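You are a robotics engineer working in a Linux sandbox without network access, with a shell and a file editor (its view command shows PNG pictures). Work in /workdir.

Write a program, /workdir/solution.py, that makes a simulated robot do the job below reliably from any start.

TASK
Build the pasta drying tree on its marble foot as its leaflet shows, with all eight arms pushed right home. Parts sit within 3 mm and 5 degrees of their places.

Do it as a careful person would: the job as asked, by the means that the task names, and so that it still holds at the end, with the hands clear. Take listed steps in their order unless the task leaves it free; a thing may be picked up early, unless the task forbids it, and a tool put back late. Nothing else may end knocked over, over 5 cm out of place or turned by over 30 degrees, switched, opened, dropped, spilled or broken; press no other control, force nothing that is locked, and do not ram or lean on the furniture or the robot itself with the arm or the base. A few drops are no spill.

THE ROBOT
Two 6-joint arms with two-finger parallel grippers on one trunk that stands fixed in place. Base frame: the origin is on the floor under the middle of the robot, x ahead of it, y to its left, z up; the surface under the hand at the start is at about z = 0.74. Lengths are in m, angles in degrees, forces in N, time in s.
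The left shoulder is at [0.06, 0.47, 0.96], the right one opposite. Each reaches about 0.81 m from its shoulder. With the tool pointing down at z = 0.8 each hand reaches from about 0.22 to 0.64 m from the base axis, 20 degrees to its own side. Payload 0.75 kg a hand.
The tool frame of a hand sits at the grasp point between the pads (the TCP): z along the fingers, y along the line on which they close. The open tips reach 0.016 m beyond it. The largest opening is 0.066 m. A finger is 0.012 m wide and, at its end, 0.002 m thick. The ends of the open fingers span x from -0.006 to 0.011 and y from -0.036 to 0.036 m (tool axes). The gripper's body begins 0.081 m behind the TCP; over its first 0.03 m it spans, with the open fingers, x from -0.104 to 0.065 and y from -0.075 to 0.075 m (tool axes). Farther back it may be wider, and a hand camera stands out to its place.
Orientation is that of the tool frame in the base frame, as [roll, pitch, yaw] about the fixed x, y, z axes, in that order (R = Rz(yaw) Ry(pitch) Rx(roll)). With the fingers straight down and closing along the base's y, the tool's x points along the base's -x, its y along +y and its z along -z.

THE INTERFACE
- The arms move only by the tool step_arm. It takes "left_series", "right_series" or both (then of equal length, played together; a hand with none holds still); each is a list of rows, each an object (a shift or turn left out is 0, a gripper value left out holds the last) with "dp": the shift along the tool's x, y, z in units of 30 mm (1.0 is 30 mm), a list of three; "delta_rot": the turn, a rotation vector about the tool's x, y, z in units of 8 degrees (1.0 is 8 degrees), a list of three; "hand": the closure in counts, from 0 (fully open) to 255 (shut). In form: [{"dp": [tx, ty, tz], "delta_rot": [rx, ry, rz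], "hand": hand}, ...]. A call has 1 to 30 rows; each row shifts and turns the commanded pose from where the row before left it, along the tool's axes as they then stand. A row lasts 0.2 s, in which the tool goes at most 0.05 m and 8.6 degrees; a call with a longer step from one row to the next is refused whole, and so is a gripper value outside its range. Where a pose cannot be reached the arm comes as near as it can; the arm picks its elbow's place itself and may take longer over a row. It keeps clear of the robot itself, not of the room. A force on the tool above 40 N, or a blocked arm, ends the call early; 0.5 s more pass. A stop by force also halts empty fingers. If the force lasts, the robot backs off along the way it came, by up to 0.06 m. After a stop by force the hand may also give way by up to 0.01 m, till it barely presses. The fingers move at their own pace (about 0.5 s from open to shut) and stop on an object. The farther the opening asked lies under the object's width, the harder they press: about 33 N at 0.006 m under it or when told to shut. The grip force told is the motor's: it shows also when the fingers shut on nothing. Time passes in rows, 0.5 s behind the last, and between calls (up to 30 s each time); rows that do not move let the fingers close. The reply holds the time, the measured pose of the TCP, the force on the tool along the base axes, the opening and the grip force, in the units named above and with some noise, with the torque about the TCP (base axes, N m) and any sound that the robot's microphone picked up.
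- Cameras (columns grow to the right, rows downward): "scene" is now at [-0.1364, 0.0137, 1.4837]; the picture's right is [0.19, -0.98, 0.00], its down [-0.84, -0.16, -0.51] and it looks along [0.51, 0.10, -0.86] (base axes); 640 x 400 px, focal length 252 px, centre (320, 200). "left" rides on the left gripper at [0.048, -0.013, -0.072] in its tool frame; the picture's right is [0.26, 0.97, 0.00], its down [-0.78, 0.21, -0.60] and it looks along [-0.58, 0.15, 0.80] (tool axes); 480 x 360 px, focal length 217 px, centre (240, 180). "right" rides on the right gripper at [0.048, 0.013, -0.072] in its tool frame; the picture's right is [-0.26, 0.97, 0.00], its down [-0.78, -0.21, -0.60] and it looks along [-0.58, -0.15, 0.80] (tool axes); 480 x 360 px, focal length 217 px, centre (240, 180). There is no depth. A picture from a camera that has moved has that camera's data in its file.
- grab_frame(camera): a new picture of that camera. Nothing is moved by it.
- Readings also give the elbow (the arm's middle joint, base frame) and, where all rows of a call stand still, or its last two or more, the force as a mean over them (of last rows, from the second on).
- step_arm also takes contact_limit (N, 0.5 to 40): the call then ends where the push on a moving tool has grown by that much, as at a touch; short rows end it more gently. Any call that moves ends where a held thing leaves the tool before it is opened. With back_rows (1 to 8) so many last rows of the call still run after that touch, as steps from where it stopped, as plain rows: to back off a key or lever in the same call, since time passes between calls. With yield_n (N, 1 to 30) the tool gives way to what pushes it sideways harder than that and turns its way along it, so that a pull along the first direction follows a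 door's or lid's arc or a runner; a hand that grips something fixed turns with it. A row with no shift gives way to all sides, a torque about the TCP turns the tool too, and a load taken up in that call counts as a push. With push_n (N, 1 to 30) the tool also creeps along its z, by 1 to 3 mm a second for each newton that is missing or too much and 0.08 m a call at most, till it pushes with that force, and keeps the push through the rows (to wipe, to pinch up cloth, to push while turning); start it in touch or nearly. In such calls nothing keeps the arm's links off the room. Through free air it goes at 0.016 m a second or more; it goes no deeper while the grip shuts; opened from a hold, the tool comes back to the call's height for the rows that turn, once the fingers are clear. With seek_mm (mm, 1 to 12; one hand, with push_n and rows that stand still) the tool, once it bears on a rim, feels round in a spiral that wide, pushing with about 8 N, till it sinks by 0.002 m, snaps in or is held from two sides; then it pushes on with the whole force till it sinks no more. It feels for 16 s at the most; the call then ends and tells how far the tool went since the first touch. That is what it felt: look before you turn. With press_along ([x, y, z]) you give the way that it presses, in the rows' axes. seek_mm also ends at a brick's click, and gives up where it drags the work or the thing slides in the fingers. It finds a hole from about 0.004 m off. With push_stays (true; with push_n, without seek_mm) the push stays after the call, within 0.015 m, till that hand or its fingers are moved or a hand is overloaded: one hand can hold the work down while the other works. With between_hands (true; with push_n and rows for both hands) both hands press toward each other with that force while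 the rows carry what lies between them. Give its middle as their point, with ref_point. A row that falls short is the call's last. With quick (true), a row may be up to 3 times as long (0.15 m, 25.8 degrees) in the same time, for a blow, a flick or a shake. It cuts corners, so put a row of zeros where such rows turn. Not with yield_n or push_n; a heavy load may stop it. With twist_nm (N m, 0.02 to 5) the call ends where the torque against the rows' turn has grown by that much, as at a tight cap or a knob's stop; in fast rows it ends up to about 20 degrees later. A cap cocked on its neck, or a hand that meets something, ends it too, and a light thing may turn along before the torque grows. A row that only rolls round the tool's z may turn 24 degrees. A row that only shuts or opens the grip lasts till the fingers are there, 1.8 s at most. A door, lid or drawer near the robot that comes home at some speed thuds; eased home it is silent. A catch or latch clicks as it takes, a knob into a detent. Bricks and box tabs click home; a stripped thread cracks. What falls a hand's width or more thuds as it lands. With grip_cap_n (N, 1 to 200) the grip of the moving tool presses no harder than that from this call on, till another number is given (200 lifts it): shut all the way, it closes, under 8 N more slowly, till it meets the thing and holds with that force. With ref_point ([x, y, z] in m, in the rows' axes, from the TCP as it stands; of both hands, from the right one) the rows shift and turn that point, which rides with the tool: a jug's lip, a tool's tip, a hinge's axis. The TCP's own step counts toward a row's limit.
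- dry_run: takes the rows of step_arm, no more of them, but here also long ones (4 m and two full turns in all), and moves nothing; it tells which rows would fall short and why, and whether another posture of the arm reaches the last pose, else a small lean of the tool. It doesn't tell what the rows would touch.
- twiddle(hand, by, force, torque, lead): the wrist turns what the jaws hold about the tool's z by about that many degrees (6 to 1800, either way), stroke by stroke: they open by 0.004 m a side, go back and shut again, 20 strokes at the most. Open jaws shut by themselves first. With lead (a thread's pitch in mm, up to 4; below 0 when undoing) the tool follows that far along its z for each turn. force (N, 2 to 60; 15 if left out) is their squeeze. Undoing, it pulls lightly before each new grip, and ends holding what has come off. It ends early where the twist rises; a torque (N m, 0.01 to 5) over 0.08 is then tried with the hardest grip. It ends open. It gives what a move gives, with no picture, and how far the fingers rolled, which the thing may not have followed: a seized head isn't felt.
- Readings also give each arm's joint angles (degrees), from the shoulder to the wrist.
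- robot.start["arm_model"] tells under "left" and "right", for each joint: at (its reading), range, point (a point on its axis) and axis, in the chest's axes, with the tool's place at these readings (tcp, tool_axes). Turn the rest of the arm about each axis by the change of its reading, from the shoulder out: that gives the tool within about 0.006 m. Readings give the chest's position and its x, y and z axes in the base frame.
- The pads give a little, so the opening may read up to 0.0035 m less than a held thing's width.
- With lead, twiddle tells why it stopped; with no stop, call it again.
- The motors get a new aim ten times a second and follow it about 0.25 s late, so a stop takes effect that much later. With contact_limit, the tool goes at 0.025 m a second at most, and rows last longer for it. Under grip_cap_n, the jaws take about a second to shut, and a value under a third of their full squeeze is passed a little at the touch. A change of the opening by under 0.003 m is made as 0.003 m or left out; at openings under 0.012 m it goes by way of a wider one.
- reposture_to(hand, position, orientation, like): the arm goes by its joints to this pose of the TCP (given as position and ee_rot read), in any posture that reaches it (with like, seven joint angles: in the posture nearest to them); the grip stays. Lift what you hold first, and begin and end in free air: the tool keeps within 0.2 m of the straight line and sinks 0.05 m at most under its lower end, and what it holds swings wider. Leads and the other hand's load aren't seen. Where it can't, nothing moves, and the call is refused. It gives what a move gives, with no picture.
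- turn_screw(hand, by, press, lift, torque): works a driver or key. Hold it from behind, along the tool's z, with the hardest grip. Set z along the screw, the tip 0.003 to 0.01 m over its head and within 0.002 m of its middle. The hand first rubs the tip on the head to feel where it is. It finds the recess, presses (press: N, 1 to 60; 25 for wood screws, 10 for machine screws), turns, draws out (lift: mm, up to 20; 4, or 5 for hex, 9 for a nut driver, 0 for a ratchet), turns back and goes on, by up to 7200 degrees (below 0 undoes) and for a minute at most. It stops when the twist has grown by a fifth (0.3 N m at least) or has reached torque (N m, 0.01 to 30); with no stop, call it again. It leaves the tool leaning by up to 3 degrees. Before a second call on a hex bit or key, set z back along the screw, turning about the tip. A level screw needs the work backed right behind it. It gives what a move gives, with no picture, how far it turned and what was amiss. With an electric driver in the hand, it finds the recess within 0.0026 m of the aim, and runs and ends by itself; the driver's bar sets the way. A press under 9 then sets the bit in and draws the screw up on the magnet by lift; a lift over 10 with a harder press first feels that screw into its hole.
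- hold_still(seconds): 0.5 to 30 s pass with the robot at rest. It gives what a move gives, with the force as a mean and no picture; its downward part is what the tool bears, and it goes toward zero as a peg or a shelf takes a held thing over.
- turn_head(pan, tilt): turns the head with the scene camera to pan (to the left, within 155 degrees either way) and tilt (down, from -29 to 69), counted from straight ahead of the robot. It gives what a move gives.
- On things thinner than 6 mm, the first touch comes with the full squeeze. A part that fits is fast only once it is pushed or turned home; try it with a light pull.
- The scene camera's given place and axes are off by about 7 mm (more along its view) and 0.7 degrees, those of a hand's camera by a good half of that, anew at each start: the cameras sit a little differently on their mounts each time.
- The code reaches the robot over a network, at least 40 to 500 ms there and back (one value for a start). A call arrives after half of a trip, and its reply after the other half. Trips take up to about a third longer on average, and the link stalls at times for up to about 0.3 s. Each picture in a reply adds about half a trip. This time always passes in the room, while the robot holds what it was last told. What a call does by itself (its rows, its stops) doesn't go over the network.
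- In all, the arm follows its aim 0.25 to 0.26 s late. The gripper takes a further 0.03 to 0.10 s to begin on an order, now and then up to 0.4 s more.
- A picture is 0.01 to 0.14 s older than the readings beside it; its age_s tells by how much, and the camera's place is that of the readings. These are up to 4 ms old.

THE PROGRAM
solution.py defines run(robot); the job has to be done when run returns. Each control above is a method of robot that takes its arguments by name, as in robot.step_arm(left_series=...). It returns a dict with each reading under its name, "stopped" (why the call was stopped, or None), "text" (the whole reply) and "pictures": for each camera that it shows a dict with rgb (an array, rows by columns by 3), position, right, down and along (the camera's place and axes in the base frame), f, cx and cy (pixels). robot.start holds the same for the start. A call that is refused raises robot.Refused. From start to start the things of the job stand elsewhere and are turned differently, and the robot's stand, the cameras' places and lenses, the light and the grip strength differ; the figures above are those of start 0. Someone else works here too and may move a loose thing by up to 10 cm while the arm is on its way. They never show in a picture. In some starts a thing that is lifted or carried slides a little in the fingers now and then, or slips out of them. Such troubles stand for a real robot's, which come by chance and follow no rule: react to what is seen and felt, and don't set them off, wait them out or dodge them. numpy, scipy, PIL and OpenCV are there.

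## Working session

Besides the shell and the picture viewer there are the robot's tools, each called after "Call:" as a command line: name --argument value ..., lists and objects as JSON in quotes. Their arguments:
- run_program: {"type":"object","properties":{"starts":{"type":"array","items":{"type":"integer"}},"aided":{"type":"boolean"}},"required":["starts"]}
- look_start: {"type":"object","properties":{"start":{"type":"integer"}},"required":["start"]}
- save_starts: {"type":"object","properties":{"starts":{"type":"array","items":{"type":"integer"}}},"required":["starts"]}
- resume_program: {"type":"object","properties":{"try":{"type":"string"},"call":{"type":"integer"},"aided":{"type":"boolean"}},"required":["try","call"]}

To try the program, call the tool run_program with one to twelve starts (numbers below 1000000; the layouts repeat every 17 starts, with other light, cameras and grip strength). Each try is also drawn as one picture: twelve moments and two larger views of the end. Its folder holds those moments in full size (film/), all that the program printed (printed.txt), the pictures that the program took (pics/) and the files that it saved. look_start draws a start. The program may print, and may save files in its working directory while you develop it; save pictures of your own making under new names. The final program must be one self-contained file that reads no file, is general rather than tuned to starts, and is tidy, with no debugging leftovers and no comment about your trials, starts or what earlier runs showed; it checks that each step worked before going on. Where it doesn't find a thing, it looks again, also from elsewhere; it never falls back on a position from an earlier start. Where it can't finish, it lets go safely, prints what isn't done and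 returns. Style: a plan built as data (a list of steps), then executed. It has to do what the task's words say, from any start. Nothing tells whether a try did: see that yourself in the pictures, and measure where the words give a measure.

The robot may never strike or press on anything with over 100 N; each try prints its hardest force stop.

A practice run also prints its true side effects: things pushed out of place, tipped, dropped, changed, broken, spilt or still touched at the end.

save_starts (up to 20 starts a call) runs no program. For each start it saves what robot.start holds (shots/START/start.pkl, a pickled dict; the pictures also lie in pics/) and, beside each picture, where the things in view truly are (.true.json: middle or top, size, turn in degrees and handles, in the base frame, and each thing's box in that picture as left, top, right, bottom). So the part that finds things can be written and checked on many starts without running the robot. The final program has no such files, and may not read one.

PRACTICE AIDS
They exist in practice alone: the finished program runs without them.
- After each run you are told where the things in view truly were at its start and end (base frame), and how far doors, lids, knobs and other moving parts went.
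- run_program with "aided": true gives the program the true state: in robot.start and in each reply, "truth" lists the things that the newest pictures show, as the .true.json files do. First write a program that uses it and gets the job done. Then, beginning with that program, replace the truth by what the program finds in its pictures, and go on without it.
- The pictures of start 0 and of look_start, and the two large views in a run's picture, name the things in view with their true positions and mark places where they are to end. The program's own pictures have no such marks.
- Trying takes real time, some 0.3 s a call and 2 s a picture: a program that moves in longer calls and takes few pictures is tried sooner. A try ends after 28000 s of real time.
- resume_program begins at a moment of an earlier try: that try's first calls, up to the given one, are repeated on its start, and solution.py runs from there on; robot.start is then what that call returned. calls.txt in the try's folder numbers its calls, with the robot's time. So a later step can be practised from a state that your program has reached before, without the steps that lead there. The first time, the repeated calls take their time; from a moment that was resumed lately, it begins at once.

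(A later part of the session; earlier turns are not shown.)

```bash
cd /workdir && cat src/50_arm.py src/55_space.py src/60_cell.py
```

```text
# -------------------------------------------------------------------- arms

class Arm:
    """One arm. Poses are true ones: the known errors of its readings and its friction are made up for.

    Where a method takes tip, it is that frame, given in the tool's, which goes to the pose T.
    """

    WOBBLE = spread(0.5, 0.3)

    def __init__(self, cell, side):
        self.cell, self.robot, self.side = cell, cell.robot, side
        self.sign = 1 if side == "left" else -1
        self.shoulder = shift(0.06, 0.47 * self.sign, 0.96)
        self.parked = pointing([0.25, 0.5 * self.sign, 1.1], 0, 0)
        belief = cell.belief
        self.linkage = Linkage(belief, Node(belief, cell.room, self.shoulder, spread(8, 0.15)))
        self.tool = Node(belief, self.linkage, doubt=self.WOBBLE)
        right, down = [0.256 * self.sign, 0.9667, 0], [-0.7756, 0.2055 * self.sign, -0.5968]
        mount = frame(spin(spin_of(np.c_[right, down, np.cross(right, down)])), [0.048, -0.013 * self.sign, -0.0725])
        self.camera = Camera(belief, self.tool, mount, spread(3.5, 0.3))
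        self.aim = self.read = self.angles = self.width = self.load = None
        self.way, self.trim = np.zeros(6), np.zeros((2, 6))

    def take(self, reply):
        """Takes in the readings of a reply."""
        roll, pitch, yaw = reply[self.side + "_ee_rot"]
        read = frame(about_z(yaw) @ about_y(pitch) @ about_x(roll), reply[self.side + "_position"])
        if self.read is not None:
            moved = gap(read, self.read)
            keep = np.exp(-np.linalg.norm(moved[:3]) / 0.5 - np.linalg.norm(moved[3:]) / 2)
            P, states = self.cell.belief.P, self.tool.states
            P[states] *= keep
            P[:, states] *= keep
            self.tool.blur(self.WOBBLE * (1 - keep ** 2))
            self.linkage.blur(np.eye(6) * (0.1 * DEG) ** 2 * (1 - keep ** 2))
            self.tool.T = nudge(np.eye(4), keep * gap(self.tool.T, np.eye(4)))
        self.read, self.width, self.angles = read, reply[self.side + "_grip_width"], reply[self.side + "_joint angles"]
        self.linkage.read = Linkage.solve(inverse(self.shoulder) @ read)

    @property
    def pose(self):
        return self.tool.world()

    def bearing(self, point):
        return heading(point - self.shoulder[:3, 3])

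    def distance(self, points):
        return np.linalg.norm((points - self.shoulder[:3, 3])[..., :2], axis=-1)

    def joints_for(self, T):
        """The readings at which the tool truly is at T; None if it can't get there."""
        q = Linkage.solve(inverse(self.linkage.parent.world()) @ T @ inverse(self.tool.T))
        if q is None:
            return None
        q = q - self.linkage.errors
        return q if ((q > Linkage.LOW) & (q < Linkage.HIGH)).all() else None

    def strain(self, T):
        """How awkward a pose is: 0 well inside the joints' ranges, infinite out of reach."""
        q = self.joints_for(T)
        if q is None:
            return np.inf
        beyond = np.array([(65 - q[2]) / 14, (q[2] - 145) / 7, (abs(q[3]) - 90) / 30, (30 - q[4]) / 7,
                           (q[4] - 105) / 5, (abs(q[5]) - 135) / 12]).clip(0)
        return beyond @ beyond + (abs(q[3]) + abs(q[5])) / 250 if beyond.max() < 2.5 else np.inf

    def lag(self, q, way):
        """How far each joint rests from its command, under gravity, after moving this way."""
        load = np.sin(q[1] * DEG + 0.2) + 0.6 * np.sin((q[1] + q[2]) * DEG)
        lean = Linkage.links(q)[2][:3, 2] @ level(q[0])
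        sag = np.array([0, 0.05 + 1.05 * load + 0.2 * lean, 0.45, -0.4 * np.sin(q[3] * DEG), 0.15 * lean, 0])
        friction = np.array([0.11, 0.5 + 0.5 * load, 0.32, 0.15, 0.2, 0.2])
        return sag - way * friction + (self.trim[0] * (1 + way) + self.trim[1] * (1 - way)) / 2

    def command(self, q, way=np.zeros(6)):
        """The pose to command for these readings; with no way given, the joints neither push nor creep."""
        return self.shoulder @ Linkage.links(q - self.lag(q, way))[2]

    def commands(self, path):
        """The commands that lead the joints through a list of readings."""
        aims, last, self.way = [], self.linkage.read, np.zeros(6)
        for q in path:
            moves = abs(q - last) > 0.03
            self.way, last = np.where(moves, np.sign(q - last), self.way), np.where(moves, q, last)
            aims.append(self.command(q, self.way))
        return aims

    def send(self, aims):
        """Commands these poses, a row each."""
        rows = []
        for aim in aims:
            step = gap(aim, self.aim)
            count = int(max(np.linalg.norm(step[:3]) / 0.045, np.linalg.norm(step[3:]) / (8 * DEG))) + 1
            for _ in range(count):
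                axes = self.aim[:3, :3].T
                self.aim = nudge(self.aim, step / count)
                rows.append({"dp": (axes @ step[:3] / count / 0.03).tolist(),
                             "delta_rot": (axes @ step[3:] / count / (8 * DEG)).tolist()})
        for k in range(0, len(rows), 30):
            self.play(rows[k:k + 30])

    def play(self, rows):
        reply = self.cell.take(self.robot.step_arm(**{self.side + "_series": rows}))
        stopped = reply["stopped"] or "commanded pose is now" in reply["text"]
        if stopped:
            self.reset(self.command(self.linkage.read))
        self.cell.feel()
        if stopped:
            raise Trouble(f"the {self.side} arm was stopped")

    def reset(self, T):
        """Commands a pose outright, so that the commanded pose is known again."""
        R = T[:3, :3]
        angles = [heading([R[2, 2], R[2, 1]]), -np.arcsin(R[2, 0]) / DEG, heading(R[:, 0])]
        try:
            reply = self.robot.reposture_to(hand=self.side, position=T[:3, 3].tolist(), orientation=angles,
                                            like=self.angles)
        except self.robot.Refused:
            self.aim = self.read
        else:
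            self.cell.take(reply)
            self.aim = self.read if reply["stopped"] else T

    def line(self, start, T, pace, tip):
        """Joint readings along the straight way from start to T, pace apart."""
        step = gap(T, start)
        count = int(max(np.linalg.norm(step[:3]), np.linalg.norm(step[3:]) * 0.2) / pace) + 1
        path = [self.joints_for(nudge(start, step * (k + 1) / count) @ inverse(tip)) for k in range(count)]
        if any(q is None for q in path):
            raise Trouble(f"the {self.side} arm can't reach a pose")
        return path

    def follow(self, path):
        aims = self.commands(path)
        self.send(aims + [aims[-1]] * 2 + [self.command(path[-1])])

    def glide(self, T, pace=0.012, tip=np.eye(4)):
        self.follow(self.line(self.pose @ tip, T, pace, tip))

    def push(self, poses, tip):
        """Moves the command on through these poses, wherever the tip is held up, and keeps the force."""
        aims = self.commands([q for a, b in zip(poses, poses[1:]) for q in self.line(a, b, 2.5 * MM, tip)])
        self.send(aims + [aims[-1]])

    def relax(self):
        self.send([self.command(self.linkage.read)])

    def miss(self, T, tip=np.eye(4)):
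        step = gap(T, self.pose @ tip)
        return max(np.linalg.norm(step[:3]), np.linalg.norm(step[3:]) * 0.08)

    def settle(self, T, tip=np.eye(4), within=1.2 * MM):
        """Homes in on T through free air, learning the joints' friction on the way."""
        for _ in range(4):
            if self.miss(T, tip) < within:
                return
            path = self.line(self.pose @ tip, T, 0.01, tip)
            self.follow(path)
            off = (self.linkage.read - path[-1]) * abs(self.way)
            self.trim[(self.way < 0).astype(int), np.arange(6)] += np.clip(0.35 * off, -0.2, 0.2)

    def grip(self, width):
        if abs(width - self.width) > 3 * MM:
            self.play([{"hand": int(np.clip(255 * (1 - width / 0.066), 0, 255))}, {}])


# -------------------------------------------------------------- free space

class Space:
    """The room that an arm has between the other things.

    With width given, it is judged for the hand alone at that opening; else as it is, with its load, which may
    have slid down by sag.
    """

    def __init__(self, cell, arm, width=None, without=(), extra=(), sag=0.0):
        self.arm, self.table = arm, cell.table
        load = [part for part in cell.known() if part.rides_on(arm.tool)]
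        hulls = hand_hulls(width or arm.width)
        hulls += [np.vstack([hull, hull - sag * arm.pose[2, :3]])
                  for part in load for hull in part.hulls(inverse(arm.pose)) if width is None]
        self.planes, self.skin = [ConvexHull(hull).equations for hull in hulls], skin(hulls, 0.01)
        self.skin = np.vstack([self.skin, *hulls[:2]])
        other = cell.other(arm)
        forearm = np.linspace(*self.forearm(other, other.linkage.read)[:2], 10)
        self.points = np.vstack([carry(other.pose, skin(hand_hulls(other.width), 0.02)), *extra,
                                 *(forearm + corner for corner in cuboid(*[(-25, 25)] * 3)),
                                 *(carry(part.world(), part.skin) for part in cell.known([*load, *without]))])

    @staticmethod
    def forearm(arm, q):
        """The elbow, the wrist and the tool's pose at these readings."""
        _, points, T = Linkage.links(q + arm.linkage.errors)
        base = arm.linkage.parent.world()
        return *carry(base, points[2:4]), base @ T @ arm.tool.T

    def room(self, q):
        """The least distance to anything. That to the table top and the rack counts threefold: it is known best."""
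        if q is None:
            return -np.inf
        elbow, wrist, T = self.forearm(self.arm, q)
        below, beside = self.table.clearance(carry(T, self.skin))
        forearm = min(from_segment(self.points, elbow, wrist).min(), *self.table.clearance(np.linspace(elbow, wrist, 6)))
        local = carry(inverse(T), self.points)
        local = local[((local > self.skin.min(0) - 0.04) & (local < self.skin.max(0) + 0.04)).all(1)]
        near = [(local @ planes[:, :3].T + planes[:, 3]).max(1).min(initial=0.04) for planes in self.planes]
        return min(3 * below, beside, forearm - 0.045, *near)

    def access(self, T):
        """The least room on the hand's straight way in to T, and above it."""
        poses = [shift(UP * LIFT) @ T, *(T @ shift(0, 0, -back) for back in (0, 0.025, 0.05, APPROACH))]
        return min(self.room(self.arm.joints_for(pose)) for pose in poses)

    def passage(self, a, b):
        """Readings on the way from a to b, the joints moving evenly."""
        distance = np.linalg.norm(self.forearm(self.arm, a)[2][:3, 3] - self.forearm(self.arm, b)[2][:3, 3])
        return np.linspace(a, b, int(max(abs(b - a).max() / 5, distance / 0.03)) + 2)[1:]

    def route(self, T, margin):
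        """Readings that lead to T with room to spare, by way of other poses where need be; None if none do."""
        arm = self.arm
        poses = [T, arm.parked]
        for end in (arm.pose, T):
            axes = about_z(arm.bearing(end[:3, 3]))
            poses += [end @ shift(0, 0, -out) for out in (0.05, 0.12)]
            poses += [shift(axes @ way) @ end for way in
                      ((0, 0, 0.04), (0, 0, 0.1), (0, 0, 0.2), (-0.1, 0, 0.02), (-0.08, 0, 0.15), (-0.15, 0, 0.28),
                       (-0.04, 0.08, 0.03), (-0.04, -0.08, 0.03), (-0.18, 0, 0.05), (-0.2, 0, 0.2))]
        nodes = [arm.linkage.read, *map(arm.joints_for, poses)]
        if nodes[1] is None:
            return None
        ends = [(arm.pose[:3, 3], self.room(nodes[0])), (T[:3, 3], self.room(nodes[1]))]

        def clear(q):
            at = self.forearm(arm, q)[2][:3, 3]
            wanted = (min(room - 3 * MM, room / 2) + 10 * margin * np.linalg.norm(at - end) for end, room in ends)
            return self.room(q) > min(margin, *wanted)

        nodes = np.array(nodes[:2] + [q for q in nodes[2:] if q is not None and clear(q)])
        lengths = np.linalg.norm((nodes[:, None] - nodes) * [1, 1, 1, 0.4, 0.5, 0.3], axis=2) + 5
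        checked = set()
        while True:
            cost, before = dijkstra(lengths, indices=1, return_predecessors=True)
            if np.isinf(cost[0]):
                return None
            legs = [(0, before[0])]
            while legs[-1][1] != 1:
                legs.append((legs[-1][1], before[legs[-1][1]]))
            for a, b in legs:
                if (a, b) not in checked and not all(map(clear, self.passage(nodes[a], nodes[b]))):
                    lengths[a, b] = lengths[b, a] = np.inf
                    break
                checked.add((a, b))
            else:
                return [q for a, b in legs for q in (*self.passage(nodes[a], nodes[b]), nodes[b])]


# --------------------------------------------------------------- work cell

class Cell(Sight):
    """Moves the hands through free air, and looks with them and the head."""

    def __init__(self, robot):
        super().__init__()
        self.robot, self.foot = robot, self.parts["foot"]
        self.left, self.right = self.arms = Arm(self, "left"), Arm(self, "right")
        self.head = Camera(self.belief)
        self.take(robot.start)

    def other(self, arm):
        return self.right if arm is self.left else self.left

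    def take(self, reply):
        for arm in self.arms:
            arm.take(reply)
        return reply

    def feel(self):
        """Checks that the hands still have what they gripped."""
        for arm in self.arms:
            part = arm.load
            if part and not part.fills(arm.width):
                arm.load = None
                if part.host:
                    part.reseat()
                else:
                    part.lose()
                raise Trouble(f"the {part.name} slipped from the {arm.side} hand")

    def travel(self, arm, T):
        if arm.miss(T) < 0.01:
            return
        for sag, margin in ((0.025, 0.02), (0, 0.02), (0, 0.006))[arm.load is None:]:
            path = Space(self, arm, sag=sag).route(T, margin)
            if path:
                return arm.follow(path)
        raise Trouble(f"the {arm.side} arm finds no clear way")

    def park(self, arm):
        if not (arm.load and arm.load.host):
            self.travel(arm, arm.parked)

    def picture(self, arm):
        """A picture from this hand, with both hands' fingers masked."""
        view = View(self.robot.grab_frame(camera=arm.side)["pictures"][arm.side], arm.camera)
        for each in self.arms:
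            T = inverse(arm.camera.world()) @ each.pose
            view.free &= ~view.cover([carry(T, side) for hull in FINGER_HULLS
                                      for side in both_fingers(hull, each.width)], 2)
        return view

    def overview(self):
        """A picture from the head, with the arms out of its way."""
        if self.head.parent is None:
            self.robot.turn_head(pan=0, tilt=50)
        for arm in self.arms if self.table else ():
            self.park(arm)
        picture = self.robot.grab_frame(camera="scene")["pictures"]["scene"]
        if self.head.parent is None:
            axes = spin(spin_of(np.c_[picture["right"], picture["down"], picture["along"]]))
            self.head.place(self.room, frame(axes, picture["position"]), spread(10, 0.8))
        return View(picture, self.head)

    def calibrate(self, arm):
        """Finds how the hand's camera sits, from the open fingers in its picture."""
        view = self.picture(arm)
        view.free[:] = True
        T, G = self.belief.relative(arm.tool, arm.camera)
        points, _, normals = view.edges(finger_shape(arm.width, FINGER_EDGES[:3]), T)
        dark = cv2.GaussianBlur((view.rgb.max(2) < 90).astype(np.float32), (0, 0), 1.5)
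        shifts = np.mgrid[-12:13, -12:13, -12:13].reshape(3, -1).T * MM
        pixels = view.pixels(points[::2] + shifts[:, None])
        contrast = abs(view.sample(dark, pixels + 2.5 * normals[::2]) - view.sample(dark, pixels - 2.5 * normals[::2]))
        start = shift(shifts[contrast.mean(1).argmax()]) @ T
        fit = view.fit(finger_shape(arm.width), start, T, G @ self.belief.P @ G.T + spread(0.1, 0.01))
        if fit.share > 0.7:
            self.belief.learn(arm.tool, arm.camera, fit.T, fit.information, fit.pull)
        return fit.share > 0.7

    def peer(self, arm, point, side=0, height=0.19):
        """A picture of a point from the hand, at this height over it and turned to this side where it can be."""
        options = []
        for rise, turn, tilt in product((0, 0.1, 0.2), (0, -30, 30, -60, 60), (0, 15, -15, 30, 45)):
            T = pointing([0, 0, 0], arm.bearing(point) + side + turn, tilt)
            eye, ray = carry(T, arm.camera.T[:3, 3]), T[:3, :3] @ about_y(-20)[:, 2]
            distance = (height + rise + eye[2]) / -ray[2]
            T[:3, 3] = point - distance * ray - eye
            options.append((arm.strain(T) + 25 * distance + abs(turn) / 20, T))
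        space = Space(self, arm)
        for cost, T in sorted(options, key=lambda option: option[0]):
            if cost < np.inf and space.room(arm.joints_for(T)) > 0.025:
                self.travel(arm, T)
                return self.picture(arm)
        return None

    def scan(self, view, wanted=None):
        """Brings the loose parts in a picture up to date, and looks for the lost ones."""
        for part in self.loose():
            if self.shown(view, part) > 0.5 and not self.track(view, part) and self.vanished(view, part):
                self.mislay(part)
        for part in self.parts.values():
            if part.parent is None and not part.is_arm and not self.find(view, part) and part is wanted:
                self.find(view, part, tumbled=True)
        self.find_arms(view)

    def whereabouts(self, part, overview):
        """Where to look for a lost part: where it last was, where the head sees its colour, and then everywhere."""
        if part.at[2] > 0:
            yield np.r_[part.at[:2], TABLE]
        for T in self.candidates(overview or self.overview(), part, part.at[2] > 0):
            yield T[:3, 3]
        for y in np.linspace(self.table.left - 0.12, self.table.right + 0.12, 5):
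            for x in (self.table.front + 0.07, min(self.table.backs) - 0.1):
                yield np.array([x, y, TABLE])

    def seek(self, part, overview=None):
        """Looks round the table until a lost part is found; of the arms, any one will do."""
        lost = len(self.known())
        for k, point in enumerate(self.whereabouts(part, overview)):
            arm = min(self.arms, key=lambda each: each.distance(point) + (each.load is not None))
            self.park(self.other(arm))
            view = self.peer(arm, point, (0, 25, -25)[k % 3])
            if view:
                self.scan(view, part)
            if part.parent is not None or part.is_arm and len(self.known()) > lost:
                return
        raise Trouble(f"the {part.name} is not to be found")

    def mislay(self, part):
        """Gives up the place of a part and of what is on it; the loose arms go together."""
        for each in self.known():
            if part in (each, *each.below()) or part.is_arm and each.is_arm and each.parent is part.parent is self.room:
                if each is not part:
                    each.lose()
        part.lose()
        for arm in self.arms:
            if arm.load and arm.load.parent is None:
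                arm.load = None

    def confirm(self, arm, part, view=None):
        """Measures a part from where the hand is, and raises if it or its neighbours aren't as they were taken to be."""
        view = view or self.picture(arm)
        if not self.track(view, part):
            self.doubt(arm, part, view)
        if part.host:
            self.track(view, part.host)
        elif self.reconsider(view, part) > 15:
            raise Trouble(f"the {part.name} is turned another way")
        for other in self.loose():
            if other is not part and not other.is_arm and self.vanished(view, other):
                self.mislay(other)
                self.scan(view, other)
                raise Trouble(f"the {other.name} is no longer where it was")

    def doubt(self, arm, part, view):
        """Deals with a part that was not seen in its place: a loose one is looked for, a fitted one looked at again."""
        for side in (35, -35) if part.host else ():
            view = self.peer(arm, part.at, side, 0.1) or view
            if self.track(view, part):
                break
        else:
            self.mislay(part)
            self.scan(view, part)
        raise Trouble(f"the {part.name} was not seen where it should be")
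```

```bash
cd /workdir && cat src/70_hands.py src/80_plan.py
```

```text
# ---------------------------------------------------------------- handling

Choice = namedtuple("Choice", "cost twin grasp destination")


class Handler(Cell):
    """Picks parts up, puts them down and fits them."""

    def choose(self, arm, part, destinations, extra=()):
        """The best grasp that has room both where the part is and at one of the destinations; None if none has."""
        space = Space(self, arm, part.opening, [part], extra)
        best, starts = Choice(np.inf, None, None, None), []
        for (roll, twin), (drawback, grasp) in product(part.twins(), part.grasps()):
            T = part.world() @ twin @ grasp
            starts.append(Choice(roll + drawback + arm.strain(T), twin, grasp, T))
        for cost, twin, grasp, T in sorted(starts, key=lambda choice: choice.cost):
            if cost >= best.cost:
                break
            cost += self.squeeze(space, T)
            ends = [(cost + arm.strain(there @ grasp), there) for there in destinations if cost < best.cost]
            for total, there in sorted(ends, key=lambda end: end[0])[:6]:
                if total < best.cost:
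                    total += self.squeeze(space, there @ grasp)
                    best = min(best, Choice(total, twin, grasp, there), key=lambda choice: choice.cost)
        return best if best.cost < np.inf else None

    @staticmethod
    def squeeze(space, T):
        """The drawback of how little room the hand has at T."""
        room = space.access(T)
        return 5 * ramp(room, 0.014, 0) if room > 2 * MM else np.inf

    def grasp(self, arm, part, grasp, looks=(APPROACH, 0.04)):
        """Shuts the fingers on a part, looking at it from these distances on the way in."""
        def goal(back):
            return part.world() @ grasp @ shift(0, 0, -back)

        self.park(self.other(arm))
        arm.grip(part.opening)
        self.travel(arm, goal(looks[0]))
        for back in (*looks[1:], 0.027):
            self.confirm(arm, part)
            arm.settle(goal(back), within=1.2 * MM if back < 0.03 else 4 * MM)
        arm.glide(goal(0), 0.007)
        arm.grip(0)
        if not part.fills(arm.width):
            arm.grip(part.opening)
            arm.glide(arm.pose @ shift(0, 0, -APPROACH))
            raise Trouble(f"the {arm.side} hand missed the {part.name}")
        part.hand_over(arm.tool)
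        part.blur(part.in_pads([1, 2, 1], [3, 1.5, 3]))
        between_pads = np.diag(np.array([0, 2.5 / MM, 0, 1 / DEG, 0, 1 / DEG]) ** 2)
        self.belief.learn(part, arm.tool, inverse(grasp), between_pads)
        arm.load, part.slack = part, spread(0, 0)

    def pick(self, arm, part, choice):
        part.T = part.T @ choice.twin
        self.grasp(arm, part, choice.grasp)
        part.origin = part.world()
        arm.glide(shift(UP * LIFT) @ arm.pose, 0.007)

    def check_load(self, arm, view):
        """Measures how the held part now lies in the fingers, in which it may have slid and swung."""
        part = arm.load
        part.blur(part.in_pads([0.3, 0.1, 0.3], [0.1, 0.4, 0.1]))
        for sinking in ((0,), (-8, 8, 16)):
            poses = [inverse(arm.camera.T) @ PAD @ frame(about_y(swing), (0, 0, sunk * MM)) @ inverse(PAD) @ part.T
                     @ shift(0, 0, slide * MM)
                     for sunk, swing, slide in product(sinking, range(-25, 26, 5), range(-44, 21, 4))]
            if self.track(view, part, part.in_pads([12, 0.5, 12], [1, 10, 1]), poses):
                return True
        return False

    def let_go(self, arm):
        """Opens the fingers, leaving the part where it is, and draws the hand back."""
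        part = arm.load
        arm.relax()
        arm.load, clear = None, arm.pose @ shift(0, 0, -0.055)
        if part.host:
            clear = shift(part.world()[:3, 2] * 0.035 * part.is_arm) @ clear
            part.reseat()
        else:
            part.hand_over(self.room)
            T = part.T
            if slope_of(T) < 12:
                part.T, part.slack = frame(about_z(heading(T[:3, 0])), [*T[:2, 3], TABLE]), ON_TABLE
                part.blur(ON_TABLE / 9)
            else:
                part.slack = TUMBLED
                part.blur(TUMBLED / 4)
        arm.grip(part.opening)
        arm.glide(clear, 0.01)

    def set_down(self, arm, T):
        """Puts the held part on the table at T."""
        part = arm.load
        self.travel(arm, shift(UP * 0.035) @ T @ inverse(part.T))
        self.check_load(arm, self.picture(arm))
        arm.settle(shift(UP * 0.008) @ T, part.T, 2 * MM)
        arm.push([part.world(), shift(UP * -3 * MM) @ T], part.T)
        self.let_go(arm)
        self.confirm(arm, part)

    def take_aim(self, arm, host):
        """Measures the held part and its host in one picture."""
        view = self.picture(arm)
        if not self.check_load(arm, view):
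            arm.load.misses += 1
            raise Trouble(f"the {arm.load.name} is not to be seen in the {arm.side} hand")
        if not self.track(view, host) and host is not self.other(arm).load:
            self.doubt(arm, host, view)
        if host is not self.foot:
            self.track(view, self.foot)

    def sees_tip(self, part, holder):
        """Measures the tip of a held arm, and the hub, with the camera of the hand that holds the hub."""
        view = self.picture(holder)
        self.check_load(holder, view)
        part.blur(part.in_pads([0.7, 0.1, 0.7], [0.1, 0.7, 0.1]) + part.axial(3, 0))
        T = inverse(holder.camera.world()) @ part.world()
        return self.track(view, part, part.axial(12, 0), [T @ shift(0, 0, slide * MM) for slide in range(-15, 36, 5)])

    def enter(self, arm, host, seat):
        """Lines the held part up with a seat of host, by sight, and brings it home there."""
        part = arm.load

        def goal(out, above=0.0):
            return shift(UP * above) @ host.world() @ seat @ shift(0, 0, part.depth + out) @ part.end

        self.travel(arm, goal(0.03, 0.075 * part.is_arm) @ inverse(part.tip))
        self.take_aim(arm, host)
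        if part.is_arm:  # level with the hole, the fingers hide most of it; so the tip is first shown over the hub
            for out in (-6 * MM, -24 * MM):
                arm.settle(goal(out, 0.034), part.tip, 3 * MM)
                if self.sees_tip(part, self.other(arm)):
                    break
            arm.glide(goal(0.012, 0.025), tip=part.tip)
        for _ in range(3):
            arm.settle(goal(8 * MM), part.tip, 2 * MM)
            self.take_aim(arm, host)
            if arm.miss(goal(8 * MM), part.tip) < 3.5 * MM:
                break
        aside = shift(level(137 * part.misses) * min(part.misses, 3) * 0.8 * MM)
        arm.settle(goal(3.5 * MM) @ aside, part.tip, MM)
        part.host, part.seat = host, seat
        self.press(arm, aside)

    def drive(self, arm, aside, lead):
        """Pushes the held part along its fit in stages, stirring it where it sticks, until it is felt to stop.

        The arm is soft, so it presses the harder the greater the lead of its command.
        """
        part = arm.load
        seat, goal = part.host.world() @ part.seat, part.world() @ part.end

        def out():
            return part.offset()[2, 3]

        for aim in (part.depth - 6 * MM, part.depth - 12 * MM, -4 * MM, -8 * MM, -12 * MM):
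            if aim < out() - 2 * MM:
                start, goal = goal, seat @ shift(0, 0, aim) @ part.end @ aside
                arm.push([start, goal], part.tip)
                if out() > aim + 3 * MM and abs(out()) > 1.5 * MM:
                    yielded = (inverse(goal) @ part.world() @ part.end)[:2, 3].clip(-1.5 * MM, 1.5 * MM)
                    middle = goal @ shift(*-yielded, MM)
                    arm.push([goal, *(middle @ shift(level(45 * k) * (1 + k / 8) * MM) for k in range(17)), goal], part.tip)
                if out() > aim + lead:
                    return

    def press(self, arm, aside=np.eye(4)):
        """Brings the held part home by feel and sees that it is there; else draws it out again."""
        part = arm.load
        for lead, within in ((3 * MM, 2.5 * MM), (8 * MM, 5 * MM)):
            self.drive(arm, aside, lead)
            if part.offset()[2, 3] > part.depth - 2.5 * MM:
                break
            view = self.picture(arm)
            self.check_load(arm, view)
            self.track(view, part.host)
            T = part.offset()
            if slope_of(T) > 7 or np.linalg.norm((T @ part.end)[:2, 3]) > 5 * MM:
                break
            if abs(T[2, 3]) < within:
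                return
        back = part.depth + 8 * MM - part.offset()[2, 3]
        part.host, part.misses = None, part.misses + 1
        arm.relax()
        arm.glide(part.world() @ shift(0, 0, back), 0.004, part.T)
        raise Trouble(f"the {part.name} does not go into its fit")

    def proud(self, arm, part):
        """How far a fitted part is seen to stand out of its seat."""
        part.blur(part.in_seat([0.2, 0.2, 3], 0.3))
        view = self.picture(arm)
        self.track(view, part.host)
        if not self.track(view, part):
            self.doubt(arm, part, view)
        return part.offset()[2, 3]


# -------------------------------------------------------------------- plan

Step = namedtuple("Step", "words action arguments")


def tier(hub):
    return [*(Step(f"push arm {n} of 4 home in the {hub}", Builder.fit_arm, (hub, n)) for n in range(1, 5)),
            Step(f"square up the tree under the {hub}", Builder.square_up, (hub,))]


PLAN = [
    Step("find the parts", Builder.survey, ()),
    Step("make room for the tree", Builder.make_room, ()),
    Step("bring the foot within reach", Builder.bring_foot, ()),
    Step("put the column on the foot", Builder.stack, ("column", "foot")),
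    Step("put the dark hub on the column", Builder.stack, ("dark hub", "column")),
    *tier("dark hub"),
    Step("put the spacer on the dark hub", Builder.stack, ("spacer", "dark hub")),
    Step("put the teal hub on the spacer", Builder.stack, ("teal hub", "spacer")),
    *tier("teal hub"),
    Step("put the finial on the teal hub", Builder.stack, ("finial", "teal hub")),
]
TRIES = 10


def holds(builder, step):
    """Whether what a finished step achieved is still so."""
    if step.action is Builder.bring_foot:
        return builder.foot.parent is not None and np.linalg.norm(builder.foot.at - builder.workplace) < 0.04
    if step.action is Builder.stack:
        return builder.parts[step.arguments[0]].home
    if step.action is Builder.fit_arm:
        return sum(part.home for part in builder.fitted_arms(builder.parts[step.arguments[0]])) >= step.arguments[1]
    return True


def run(robot):
    builder, finished, failures = Builder(robot), set(), Counter()
    while True:
        open_steps = [step for step in PLAN if step not in finished or not holds(builder, step)]
        if not open_steps or failures[open_steps[0]] >= TRIES:
            break
        step = open_steps[0]
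        try:
            step.action(builder, *step.arguments)
            finished.add(step)
            print("done:", step.words)
        except Trouble as trouble:
            failures[step] += 1
            print(f"trouble ({step.words}): {trouble}")
    builder.withdraw()
    for step in open_steps:
        print("not done:", step.words)
```

```bash
cd /workdir && cat src/75_build.py; cat dev/dbg.py; cat tools/exp.sh; cat dev/load.py
```

```text
# ---------------------------------------------------------------- building

SPAN = 0.16  # the radius that the fitted arms sweep


class Builder(Handler):
    """The steps of the job. The left hand stacks, turns and holds the tree; the right one fits the arms."""

    def __init__(self, robot):
        super().__init__(robot)
        self.workplace = None

    def survey(self):
        """Calibrates the cameras, finds the table and all parts, and chooses where to build."""
        for arm in self.arms if self.table is None else ():
            for y in (0.3, 0.2, 0.38):
                arm.reset(pointing([0.3, y * arm.sign, 1.06], 0, 0))
                arm.grip(0.066)
                if self.calibrate(arm):
                    break
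            arm.reset(arm.parked)
        view = self.overview()
        self.table = self.table or Table(view)
        for part in self.parts.values():
            while part.parent is None:
                self.seek(part, view)
        if self.track(view, self.foot):
            self.table = Table(view)
        arms = [part.world() for part in self.parts.values() if part.is_arm]
        axis = np.linalg.svd([T[:3, 2] for T in arms])[2][0]
        self.table.rack = frame(about_z(heading(axis)), [*np.mean(arms, axis=0)[:2, 3], TABLE])
        self.workplace = self.best_workplace()

    def small_parts(self):
        return [part for part in self.loose() if part is not self.foot and not part.is_arm]

    def best_workplace(self):
        """Where both hands reach the tree well and its arms can swing round; the foot's own place if that will do."""
        spots = np.vstack([self.foot.at, self.table.spots(0.01, 0.09)])
        rack = from_segment(spots, *carry(self.table.rack, [[0, -0.125, 0], [0, 0.125, 0]]))
        faults = np.array([self.left.distance(spots) - 0.6, self.right.distance(spots) - 0.71, 0.21 - rack,
                           spots[:, 0] + SPAN + 0.02 - min(self.table.backs), 0.085 - self.table.inset(spots)])
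        drag = np.linalg.norm(spots - self.foot.at, axis=1)
        crowd = sum(ramp(np.linalg.norm(spots - part.at, axis=1), 0.2, 0.12) for part in self.small_parts())
        return spots[(20 * faults.clip(0).sum(0) + drag + 0.1 * (drag > 0) + 0.08 * crowd).argmin()]

    def canopy(self):
        """Points all over the room that the tree and its lower arms will take."""
        rings = [(0.03, z) for z in np.arange(0, 0.3, 0.02)] + [(r, 0.18) for r in np.arange(SPAN, 0.03, -0.02)]
        return np.array([self.workplace + level(a) * r + UP * z for r, z in rings for a in range(0, 360, 8)])

    def in_the_way(self):
        """The small parts that the foot would run into, or that could not be taken from under the arms."""
        for part in self.small_parts():
            lane = from_segment(part.at, self.foot.at, self.workplace)
            if lane < min(0.095 + part.shape.radius, np.linalg.norm(part.at - self.foot.at) - 2 * MM):
                yield part
            elif part.name not in ("column", "dark hub") and np.linalg.norm(part.at - self.workplace) < 0.26:
                choice = self.choose(self.left, part, [part.world()], [self.canopy()])
                if choice is None or choice.cost > 5:
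                    yield part

    def berths(self, part):
        """Free spots on the table, away from the tree, the best first."""
        spots = self.table.spots(0.02, 0.09 if part.is_arm else 0.05)
        arm = self.right if part.is_arm else self.left
        others = np.vstack([carry(other.world(), other.skin[::3]) for other in self.known([part])])
        room = np.linalg.norm(spots[:, None, :2] - others[:, :2], axis=2).min(1) - HALF_ARM * part.is_arm
        room = np.minimum(room, from_segment(spots, self.foot.at, self.workplace) - 0.075)
        faults = np.array([0.08 - room, 0.23 - np.linalg.norm(spots - self.workplace, axis=1),
                           abs(arm.distance(spots) - 0.42) - 0.12, spots[:, 0] + 0.12 - min(self.table.backs)])
        cost = 10 * faults.clip(0).sum(0) + 0.3 * np.linalg.norm(spots - part.at, axis=1)
        chosen = []
        for k in np.argsort(cost):
            if room[k] > 0.045 and len(chosen) < 3 and all(np.linalg.norm(spots[k] - spot) > 0.05 for spot in chosen):
                chosen.append(spots[k])
        return chosen

    def resting_poses(self, part):
        """Lists of poses to put a part down in: standing, else lying across the left hand's way."""
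        spots = self.berths(part)
        if not part.is_arm:
            for spot in spots:
                yield [frame(about_z(yaw), spot) for yaw in range(0, 360, 30)]
        for spot in spots:
            turns = range(0, 180, 30) if part.is_arm else (-90, 90)
            yield [frame(about_z(self.left.bearing(spot) + turn) @ about_y(90) @ about_z(face),
                         spot + UP * part.width / 2)
                   for turn in turns for face in ((0,) if part.is_arm else range(0, 360, 90))]

    def move_aside(self, part):
        """Moves a loose part to a free spot, with whichever hand can."""
        for destinations in self.resting_poses(part):
            choices = [(self.choose(arm, part, destinations), arm) for arm in self.arms]
            choices = [(choice, arm) for choice, arm in choices if choice]
            if choices:
                choice, arm = min(choices, key=lambda entry: entry[0].cost + 5 * (entry[1].load is not None))
                self.empty(arm)
                self.pick(arm, part, choice)
                self.set_down(arm, choice.destination)
                return True
        return False

    def empty(self, arm, but=None):
        """Frees a hand: of the tree where it is, of a loose part at a free spot."""
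        part = arm.load
        if part is None or part is but:
            return
        if part.host or part is self.foot:
            return self.let_go(arm)
        space = Space(self, arm, part.opening)
        places = list(self.resting_poses(part))
        places.insert(0 if part.is_arm else len(places), [part.origin])
        for destinations in places:
            cost, T = self.easiest(arm, space, destinations)
            if cost < np.inf:
                return self.set_down(arm, T)
        raise Trouble(f"there is no place to put the {part.name} down")

    def easiest(self, arm, space, destinations):
        """The cost of the best of these poses for the held part, and that pose."""
        tools = [T @ inverse(arm.load.T) for T in destinations]
        costs = [arm.strain(T) + self.squeeze(space, T) for T in tools]
        return min(costs), destinations[int(np.argmin(costs))]

    def fetch(self, arm, part, destinations):
        """Picks up a loose part so that it can be brought to one of the destinations."""
        choice = self.choose(arm, part, destinations)
        if choice:
            return self.pick(arm, part, choice)
        neighbours = sorted(self.small_parts(), key=lambda other: np.linalg.norm(other.at - part.at))
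        if not any(self.move_aside(other) for other in [part] * part.is_arm + neighbours[:3]):
            self.mislay(part)
        raise Trouble(f"the {part.name} could not be taken as it lay")

    def make_room(self):
        for part in self.parts.values():
            if part.parent is None and not part.is_arm:
                self.seek(part)
        for arm in self.arms:
            self.empty(arm, self.foot)
        for part in list(self.in_the_way()):
            if not self.move_aside(part):
                self.workplace = self.best_workplace()

    def bring_foot(self):
        """Slides the foot, which is too heavy to lift, to the workplace by its tenon."""
        foot = self.foot
        for arm in self.arms:
            self.empty(arm)
        if foot.parent is None:
            self.seek(foot)
        if np.linalg.norm(foot.at - self.workplace) > 0.012:
            self.workplace = self.best_workplace()
            self.make_room()
        if np.linalg.norm(foot.at - self.workplace) > 0.012:
            ends = [frame(about_z(turn) @ foot.world()[:3, :3], self.workplace) for turn in (0, -20, 20)]
            choices = [(self.choose(arm, foot, ends), arm) for arm in self.arms]
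            choice, arm = min(choices, key=lambda entry: entry[0].cost if entry[0] else np.inf)
            if choice is None:
                raise Trouble("neither hand can slide the foot")
            self.grasp(arm, foot, choice.grasp)
            for _ in range(3):
                if np.linalg.norm(foot.at - self.workplace) > 0.007:
                    lead = unit(self.workplace - foot.at) * 5 * MM
                    arm.glide(shift(lead) @ choice.destination, 0.006, foot.T)
            self.let_go(arm)
            self.park(self.right)
        for side in (20, -20):
            self.park(self.right)
            self.confirm(self.left, foot, self.peer(self.left, foot.at + UP * 0.03, side, 0.06))

    def fit(self, arm, part, host, seats):
        """Fits a part at one of these seats of host, lets go, and sees that it is home."""
        self.empty(arm, part)
        if part.host is None:
            if part.misses > 3:
                self.empty(arm)
                part.misses = 0
            if part.parent is None:
                self.seek(part)
            destinations = [host.world() @ seat for seat in seats]
            if arm.load is None:
                self.fetch(arm, part, destinations)
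            cost, T = self.easiest(arm, Space(self, arm, part.opening), destinations)
            if cost == np.inf:
                self.empty(arm)
                raise Trouble(f"the {part.name} lay awkwardly in the hand")
            self.enter(arm, host, next(seat for seat, there in zip(seats, destinations) if there is T))
        else:
            if arm.load is None:
                choice = self.choose(arm, part, [part.world()])
                if choice is None:
                    raise Trouble(f"the {part.name} is out of the hand's reach")
                self.grasp(arm, part, choice.grasp)
            self.press(arm)
        self.let_go(arm)
        if self.proud(arm, part) > (2.2 + 1.5 * part.presses) * MM:
            part.presses += 1
            raise Trouble(f"the {part.name} is not quite home")
        part.home = True

    def stack(self, name, host_name):
        part, host = self.parts[name], self.parts[host_name]
        self.empty(self.right)
        self.park(self.right)
        self.fit(self.left, part, host, host.top_seats())

    def turn(self, hub, degrees):
        """Turns the whole tree by the held hub, upright over its foot; slowly, since rattling works the arms loose."""
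        foot, below = self.foot, hub.below()
        drift = (self.workplace - foot.at).clip(-2 * MM, 2 * MM) * (abs(degrees) > 30)
        at = foot.at + drift + UP * (sum(part.shape.height for part in below) - 1.5 * MM)
        try:
            self.left.glide(frame(about_z(heading(hub.world()[:3, 0]) + degrees), at), 0.004, hub.T)
        finally:
            if hub.parent is self.left.tool and abs(degrees) > 6:
                hub.blur(hub.axial(0, 4))
                for part in below[1:]:
                    part.reseat()
                foot.T = foot.T @ frame(about_z(heading(hub.offset()[:3, 0])))
                foot.blur(spread([4, 4, 0], [0, 0, 5]))
                self.belief.learn(hub, hub.host, hub.seat, np.linalg.inv(hub.play()))

    def stroke(self, hub, degrees):
        """Takes the hub anew by two flats without holes, and turns it clockwise by this much into the holding pose."""
        side = self.left.bearing(self.foot.at) - 45 + degrees - heading(hub.world()[:3, 0])

        def grasp(tilt):
            return pointing(UP * 0.028, side, tilt) @ inverse(PAD)

        tilt = min((30, 35, 40, 45), key=lambda tilt: abs(tilt - 40) / 10 + sum(
            self.left.strain(hub.world() @ frame(about_z(turn)) @ grasp(tilt)) for turn in (0, -degrees)))
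        self.grasp(self.left, hub, grasp(tilt), looks=(0.055,))
        if abs(degrees) > 6:
            self.turn(hub, -degrees - 2 * PLAY)
            self.turn(hub, PLAY)
        self.check_load(self.left, self.picture(self.left))

    def fitted_arms(self, hub):
        return [part for part in self.parts.values() if part.is_arm and part.host is hub]

    def to_turn(self, hub, seat):
        """How far the tree must turn clockwise for this hole to face the right hand."""
        return wrap(heading((hub.world() @ seat)[:3, 2]) - self.left.bearing(self.foot.at) + 90 - 160) + 160

    def present(self, hub):
        """Turns and holds the tree with a hole that wants an arm toward the right hand; gives its seat and its arm."""
        for _ in range(5):
            holes = [(seat, next((part for part in self.fitted_arms(hub) if np.allclose(part.seat, seat)), None))
                     for seat in hub.hole_seats()]
            seat, part = min((hole for hole in holes if not (hole[1] and hole[1].home)),
                             key=lambda hole: self.to_turn(hub, hole[0]))
            if self.left.load is hub and self.to_turn(hub, seat) < 18:
                return seat, part
            if self.right.load and self.right.load.host:
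                self.let_go(self.right)
            self.empty(self.left)
            degrees = self.to_turn(hub, seat)
            self.stroke(hub, degrees if degrees < 112 else (degrees - 22) % 90 + 22)
        raise Trouble(f"no hole of the {hub.name} comes round")

    def fit_arm(self, hub_name, _):
        hub = self.parts[hub_name]
        seat, part = self.present(hub)
        part = part or self.right.load
        if part is None:
            spare = [part for part in self.parts.values() if part.is_arm and part.host is None]
            if not any(part.parent for part in spare):
                self.seek(spare[0])
            part = min((part for part in spare if part.parent), key=lambda part: self.right.distance(part.at))
        self.fit(self.right, part, hub, [seat])

    def square_up(self, hub_name):
        """Turning leaves every tenon at one end of its play; turning back and forth shares that out."""
        hub = self.parts[hub_name]
        self.park(self.right)
        if self.left.load is not hub:
            self.stroke(hub, wrap(self.to_turn(hub, hub.hole_seats()[0]) - 25, 90) + 25)
        joints = len(hub.below())
        self.turn(hub, PLAY * (2 * joints - 3))
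        self.turn(hub, -PLAY * (joints - 2))
        self.let_go(self.left)
        self.confirm(self.left, hub)

    def withdraw(self):
        """Frees both hands and takes them clear, as far as that can be done."""
        for arm in self.arms:
            for action in (self.empty, self.park):
                try:
                    action(arm)
                except Trouble as trouble:
                    print(trouble)


# development hooks, appended to the program for experiments
import pickle, os, sys, time, traceback
np.set_printoptions(precision=1, suppress=True, linewidth=200)
NAMES={'marble foot':'foot','tall column':'column','dark hub':'dark hub','short spacer':'spacer','teal hub':'teal hub','ball finial':'finial'}
def mmdeg(x): return np.r_[x[:3]/MM,x[3:]/DEG]
class D:
    calls=0; t=0; n=0; reply={}; truth=[]; view=None; cell=None; out=None; resume=None; stop_after=None; fits=[]
def log(*a):
    if D.out is None: D.out=open('log.txt','w')
    _print('[%d %.0fs]'%(D.calls,D.t),*a,file=D.out,flush=True)
_print=print
def print(*a):
    log('##',*a)
    if not str(a[0]).startswith('done'): _print('[%d]'%D.calls,*a)
class Proxy:
    def __init__(s,r): s.r=r; s.start=r.start; s.Refused=r.Refused
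    def __getattr__(s,name):
        f=getattr(s.r,name)
        def call(**k):
            try: r=f(**k)
            except s.Refused as e: D.calls+=1; log('REFUSED',name,e); raise
            D.calls+=1; D.t=r.get('t',D.t); D.reply=r
            if name=='grab_frame' and 'truth' in r: D.truth=r['truth']
            x=[l[:200] for l in r['text'].split('\n') if not l.startswith(('left_','right_','left joints','right joints','chest','head','t:','truth')) and 'stops so far' not in l]
            if x and name!='grab_frame': log('   TEXT',name,x)
            return r
        return call
def wrap_method(cls,name,after=None,before=None):
    f=getattr(cls,name)
    def g(s,*a,**k):
        m=before(s,*a,**k) if before else None
        r=f(s,*a,**k)
        if after: after(s,r,m,*a,**k)
        return r
    setattr(cls,name,g)
def flush_view():
    v=D.view
    if v is None: return
    im=cv2.resize(v.rgb[:,:,::-1],None,fx=2,fy=2,interpolation=cv2.INTER_CUBIC)
    for px,col in v.marks:
        for p in px: cv2.circle(im,tuple(int(x) for x in np.round((p+0.5)*2-0.5)),1,col,-1)
    cv2.imwrite('fit%03d.jpg'%v.n,im if v.camera is D.cell.head else im[::-1,::-1]); D.view=None
def new_view(s,v,m,*a):
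    flush_view(); D.n+=1; v.n=D.n; v.marks=[]; D.view=v; dump((s,v.rgb,v.f,v.centre,v.free,v.camera),'pic%03d.pkl'%D.n); log(' pic',v.n,a[0].side if a else 'scene')
wrap_method(Cell,'picture',new_view); wrap_method(Cell,'overview',new_view)
wrap_method(Sight,'best_fit',lambda s,r,m,*a,**k:D.fits.append(r))
def pre_track(s,view,part,*a): D.fits=[]; return s.belief.relative(part,view.camera)[0] if part.parent else None
def post_track(s,r,m,view,part,*a):
    a=a and np.shape(a[0])==(4,4)
    if not D.fits or D.fits[0].count<5 and not r: return
    if a and not r and D.fits[0].share<0.6: return
    T=s.belief.relative(part,view.camera)[0] if part.parent else D.fits[-1].T
    if not r and a: T=D.fits[-1].T
    view.marks.append((view.edges(part.shape,T,s.blockers(view,part))[1],(0,0,255) if r else (255,0,255)))
    R=view.camera.world()[:3,:3]
    log('    ','ident' if a else 'track',part.name,'OK' if r else 'NO',' '.join('%.2f/%d'%(f.share,f.count) for f in D.fits),mmdeg(np.kron(np.eye(2),R)@gap(T,m)) if m is not None and r else carry(view.camera.world(),T[:3,3])/MM)
wrap_method(Sight,'track',post_track,pre_track); wrap_method(Sight,'identify',post_track,pre_track)
wrap_method(Sight,'reconsider',lambda s,r,m,v,p:log('     reconsider',p.name,mmdeg(gap(inverse(m)@p.T,np.eye(4)))) if not np.allclose(m,p.T) else None,lambda s,v,p:p.T)
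wrap_method(Cell,'calibrate',lambda s,r,m,a:log('  calibrate',a.side,r,a.camera.T[:3,3]/MM))
def F(arm): return np.array(D.reply.get(arm.side+'_ft_force',[0,0,0]))
wrap_method(Arm,'settle',lambda s,r,m,T,tip=np.eye(4),within=0:log('   settle',s.side,D.calls-m,mmdeg(gap(s.pose@tip,T))),lambda s,*a,**k:D.calls)
def post_push(s,r,m,poses,tip):
    q=s.joints_for(poses[-1]@inverse(tip)); p=s.load
    log('   push' if len(poses)<3 else '   rock',s.side,mmdeg(gap(s.pose@tip,poses[-1])),'F',F(s),'other',(s.cell.other(s).pose[:3,3]-m)/MM,'dq10',np.round(10*(s.linkage.read-q)).astype(int),s.way.astype(int),'off',p.offset()[:3,3]/MM if p.host else '')
wrap_method(Arm,'push',post_push,lambda s,*a:s.cell.other(s).pose[:3,3])
wrap_method(Handler,'grasp',lambda s,r,m,arm,part,g,**k:log('  GRASPED',arm.side,part.name,'w %.1f'%(arm.width/MM),'tilt %.0f'%(180-slope_of(arm.pose)),mmdeg(gap(part.T,inverse(g))),'q',arm.linkage.read.round(0)))
wrap_method(Handler,'press',lambda s,r,m,arm,*a:log('  PRESSED',arm.load.name,mmdeg(gap(arm.load.offset(),np.eye(4)))))
def truths():
    T={NAMES.get(t['name'],t['name']):t for t in D.truth}; out=[]
    for n in NAMES.values():
        if n in T and (n=='foot' or T[n]['centre'][2]>0.82): out.append('%s %s y%.0f t%.0f'%(n,[round(x*1000) for x in T[n]['centre']],T[n]['yaw'],T[n]['tilt']))
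    for t in D.truth:
        if t['name']=='drying arm' and t['centre'][2]>0.88:
            h=T.get('dark hub' if t['centre'][2]<0.96 else 'teal hub')
            if h: out.append('d%.0f'%(103-1000*np.hypot(*(np.array(h['centre'])-t['centre'])[:2])))
    return ' | '.join(out)
wrap_method(Handler,'proud',lambda s,r,m,arm,part:log('  PROUD',part.name,'%.1f'%(r/MM),mmdeg(gap(part.offset(),np.eye(4))),truths()))
wrap_method(Builder,'turn',lambda s,r,m,hub,d:log('  TURNED %.0f'%d,'%.1f'%wrap(heading(hub.world()[:3,0])-m),'F',F(s.left),s.foot.at/MM),lambda s,hub,d:heading(hub.world()[:3,0]))
wrap_method(Cell,'confirm',lambda s,r,m,arm,part,*a:log('     truth',truths()) if part.host and D.truth else None)
wrap_method(Builder,'best_workplace',lambda s,r,m:log('  workplace',r/MM,'foot',s.foot.at/MM,'table',np.array([s.table.front,*s.table.backs])/MM))
wrap_method(Handler,'set_down',None,lambda s,arm,T:log('  SET DOWN',arm.load.name,T[:3,3]/MM))
import types
_m=sys.modules['sol']=types.ModuleType('sol')
for _n,_c in list(globals().items()):
    if isinstance(_c,type) and _c.__module__==__name__: _c.__module__='sol'; setattr(_m,_n,_c)
import gzip
class Pk(pickle.Pickler):
    def persistent_id(s,o):
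        if isinstance(o,Proxy): return 'robot'
        for n,k in KINDS.items():
            if o is k: return 'kind:'+n
            if o is k.shape: return 'shape:'+n
def dump(o,f):
    with gzip.open(f,'wb',1) as h: Pk(h).dump(o)
def load(f,robot=None):
    class U(pickle.Unpickler):
        def persistent_load(s,i): return robot if i=='robot' else KINDS[i[5:]] if i[0]=='k' else KINDS[i[6:]].shape
    return U(gzip.open(f) if open(f,'rb').read(2)==b'\x1f\x8b' else open(f,'rb')).load()
def snapshot(b,finished): dump((b,[s.words for s in finished]),'state%04d.pkl'%D.calls)
def run(robot):
    robot=Proxy(robot); t0=time.process_time()
    builder, finished, failures = Builder(robot), set(), Counter()
    if D.resume:
        builder,f=load(D.resume,robot); finished={s for k,s in enumerate(PLAN) if s.words in f or k in f}; builder.robot=robot; D.calls=int(D.resume[-8:-4])
        for a in builder.arms: a.robot=robot
        for p in builder.parts.values(): p.kind=KINDS['arm' if p.is_arm else p.name]; p.shape=p.kind.shape; p.__dict__.setdefault('misses',0); p.__dict__.setdefault('presses',0); p.__dict__.setdefault('origin',None)
    D.cell=builder
    try:
        while True:
            open_steps = [step for step in PLAN if step not in finished or not holds(builder, step)]
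            if not open_steps or failures[open_steps[0]] >= TRIES or sum(failures.values())>=MAXFAIL: break
            step = open_steps[0]; snapshot(builder,finished)
            try:
                step.action(builder, *step.arguments); finished.add(step); print("done:", step.words)
                if D.stop_after==PLAN.index(step): break
            except Trouble as trouble:
                failures[step] += 1; print(f"trouble ({step.words}): {trouble}")
        builder.withdraw()
        for step in open_steps[:1]: print("not done:", step.words)
    except Exception: print(traceback.format_exc()[-900:])
    flush_view(); print('calls',D.calls,'pics',D.n,'cpu %.0f'%(time.process_time()-t0))
MAXFAIL=10
#!/bin/bash
# builds solution.py from the core, the development hooks and optional lines
cd /workdir; cat src/*.py dev/dbg.py > solution.py; for l in "$@"; do echo "$l" >> solution.py; done; python -c "import solution"
import sys,glob,pickle,types,json
exec(''.join(open(f).read() for f in sorted(glob.glob('/workdir/src/*.py'))))
np.set_printoptions(precision=1,suppress=True,linewidth=200)
_m=sys.modules['sol']=types.ModuleType('sol')
for _n,_c in list(globals().items()):
    if isinstance(_c,type) and _c.__module__ not in('builtins','collections','itertools','scipy.spatial._qhull'): setattr(_m,_n,_c)
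def mmdeg(x): return np.r_[x[:3]/MM,x[3:]/DEG]
def pic(f):
    d=json.load(open(f[:-4]+'.json')); d['rgb']=cv2.imread(f)[:,:,::-1].copy(); return d
import gzip
def load(f,robot=None):
    class U(pickle.Unpickler):
        def persistent_load(s,i): return robot if i=='robot' else KINDS[i[5:]] if i[0]=='k' else KINDS[i[6:]].shape
    return U(gzip.open(f)).load()
def view_of(run,n):
    b,rgb,f,c,free,cam=load(glob.glob(f'/workdir/runs/{run:03d}_*' if isinstance(run,int) else f'/workdir/runs/{run}')[0]+f'/pic{n:03d}.pkl')
    v=View(dict(rgb=rgb,f=f,cx=c[0]+.5,cy=c[1]+.5),cam); v.free=free
    return b,v
```

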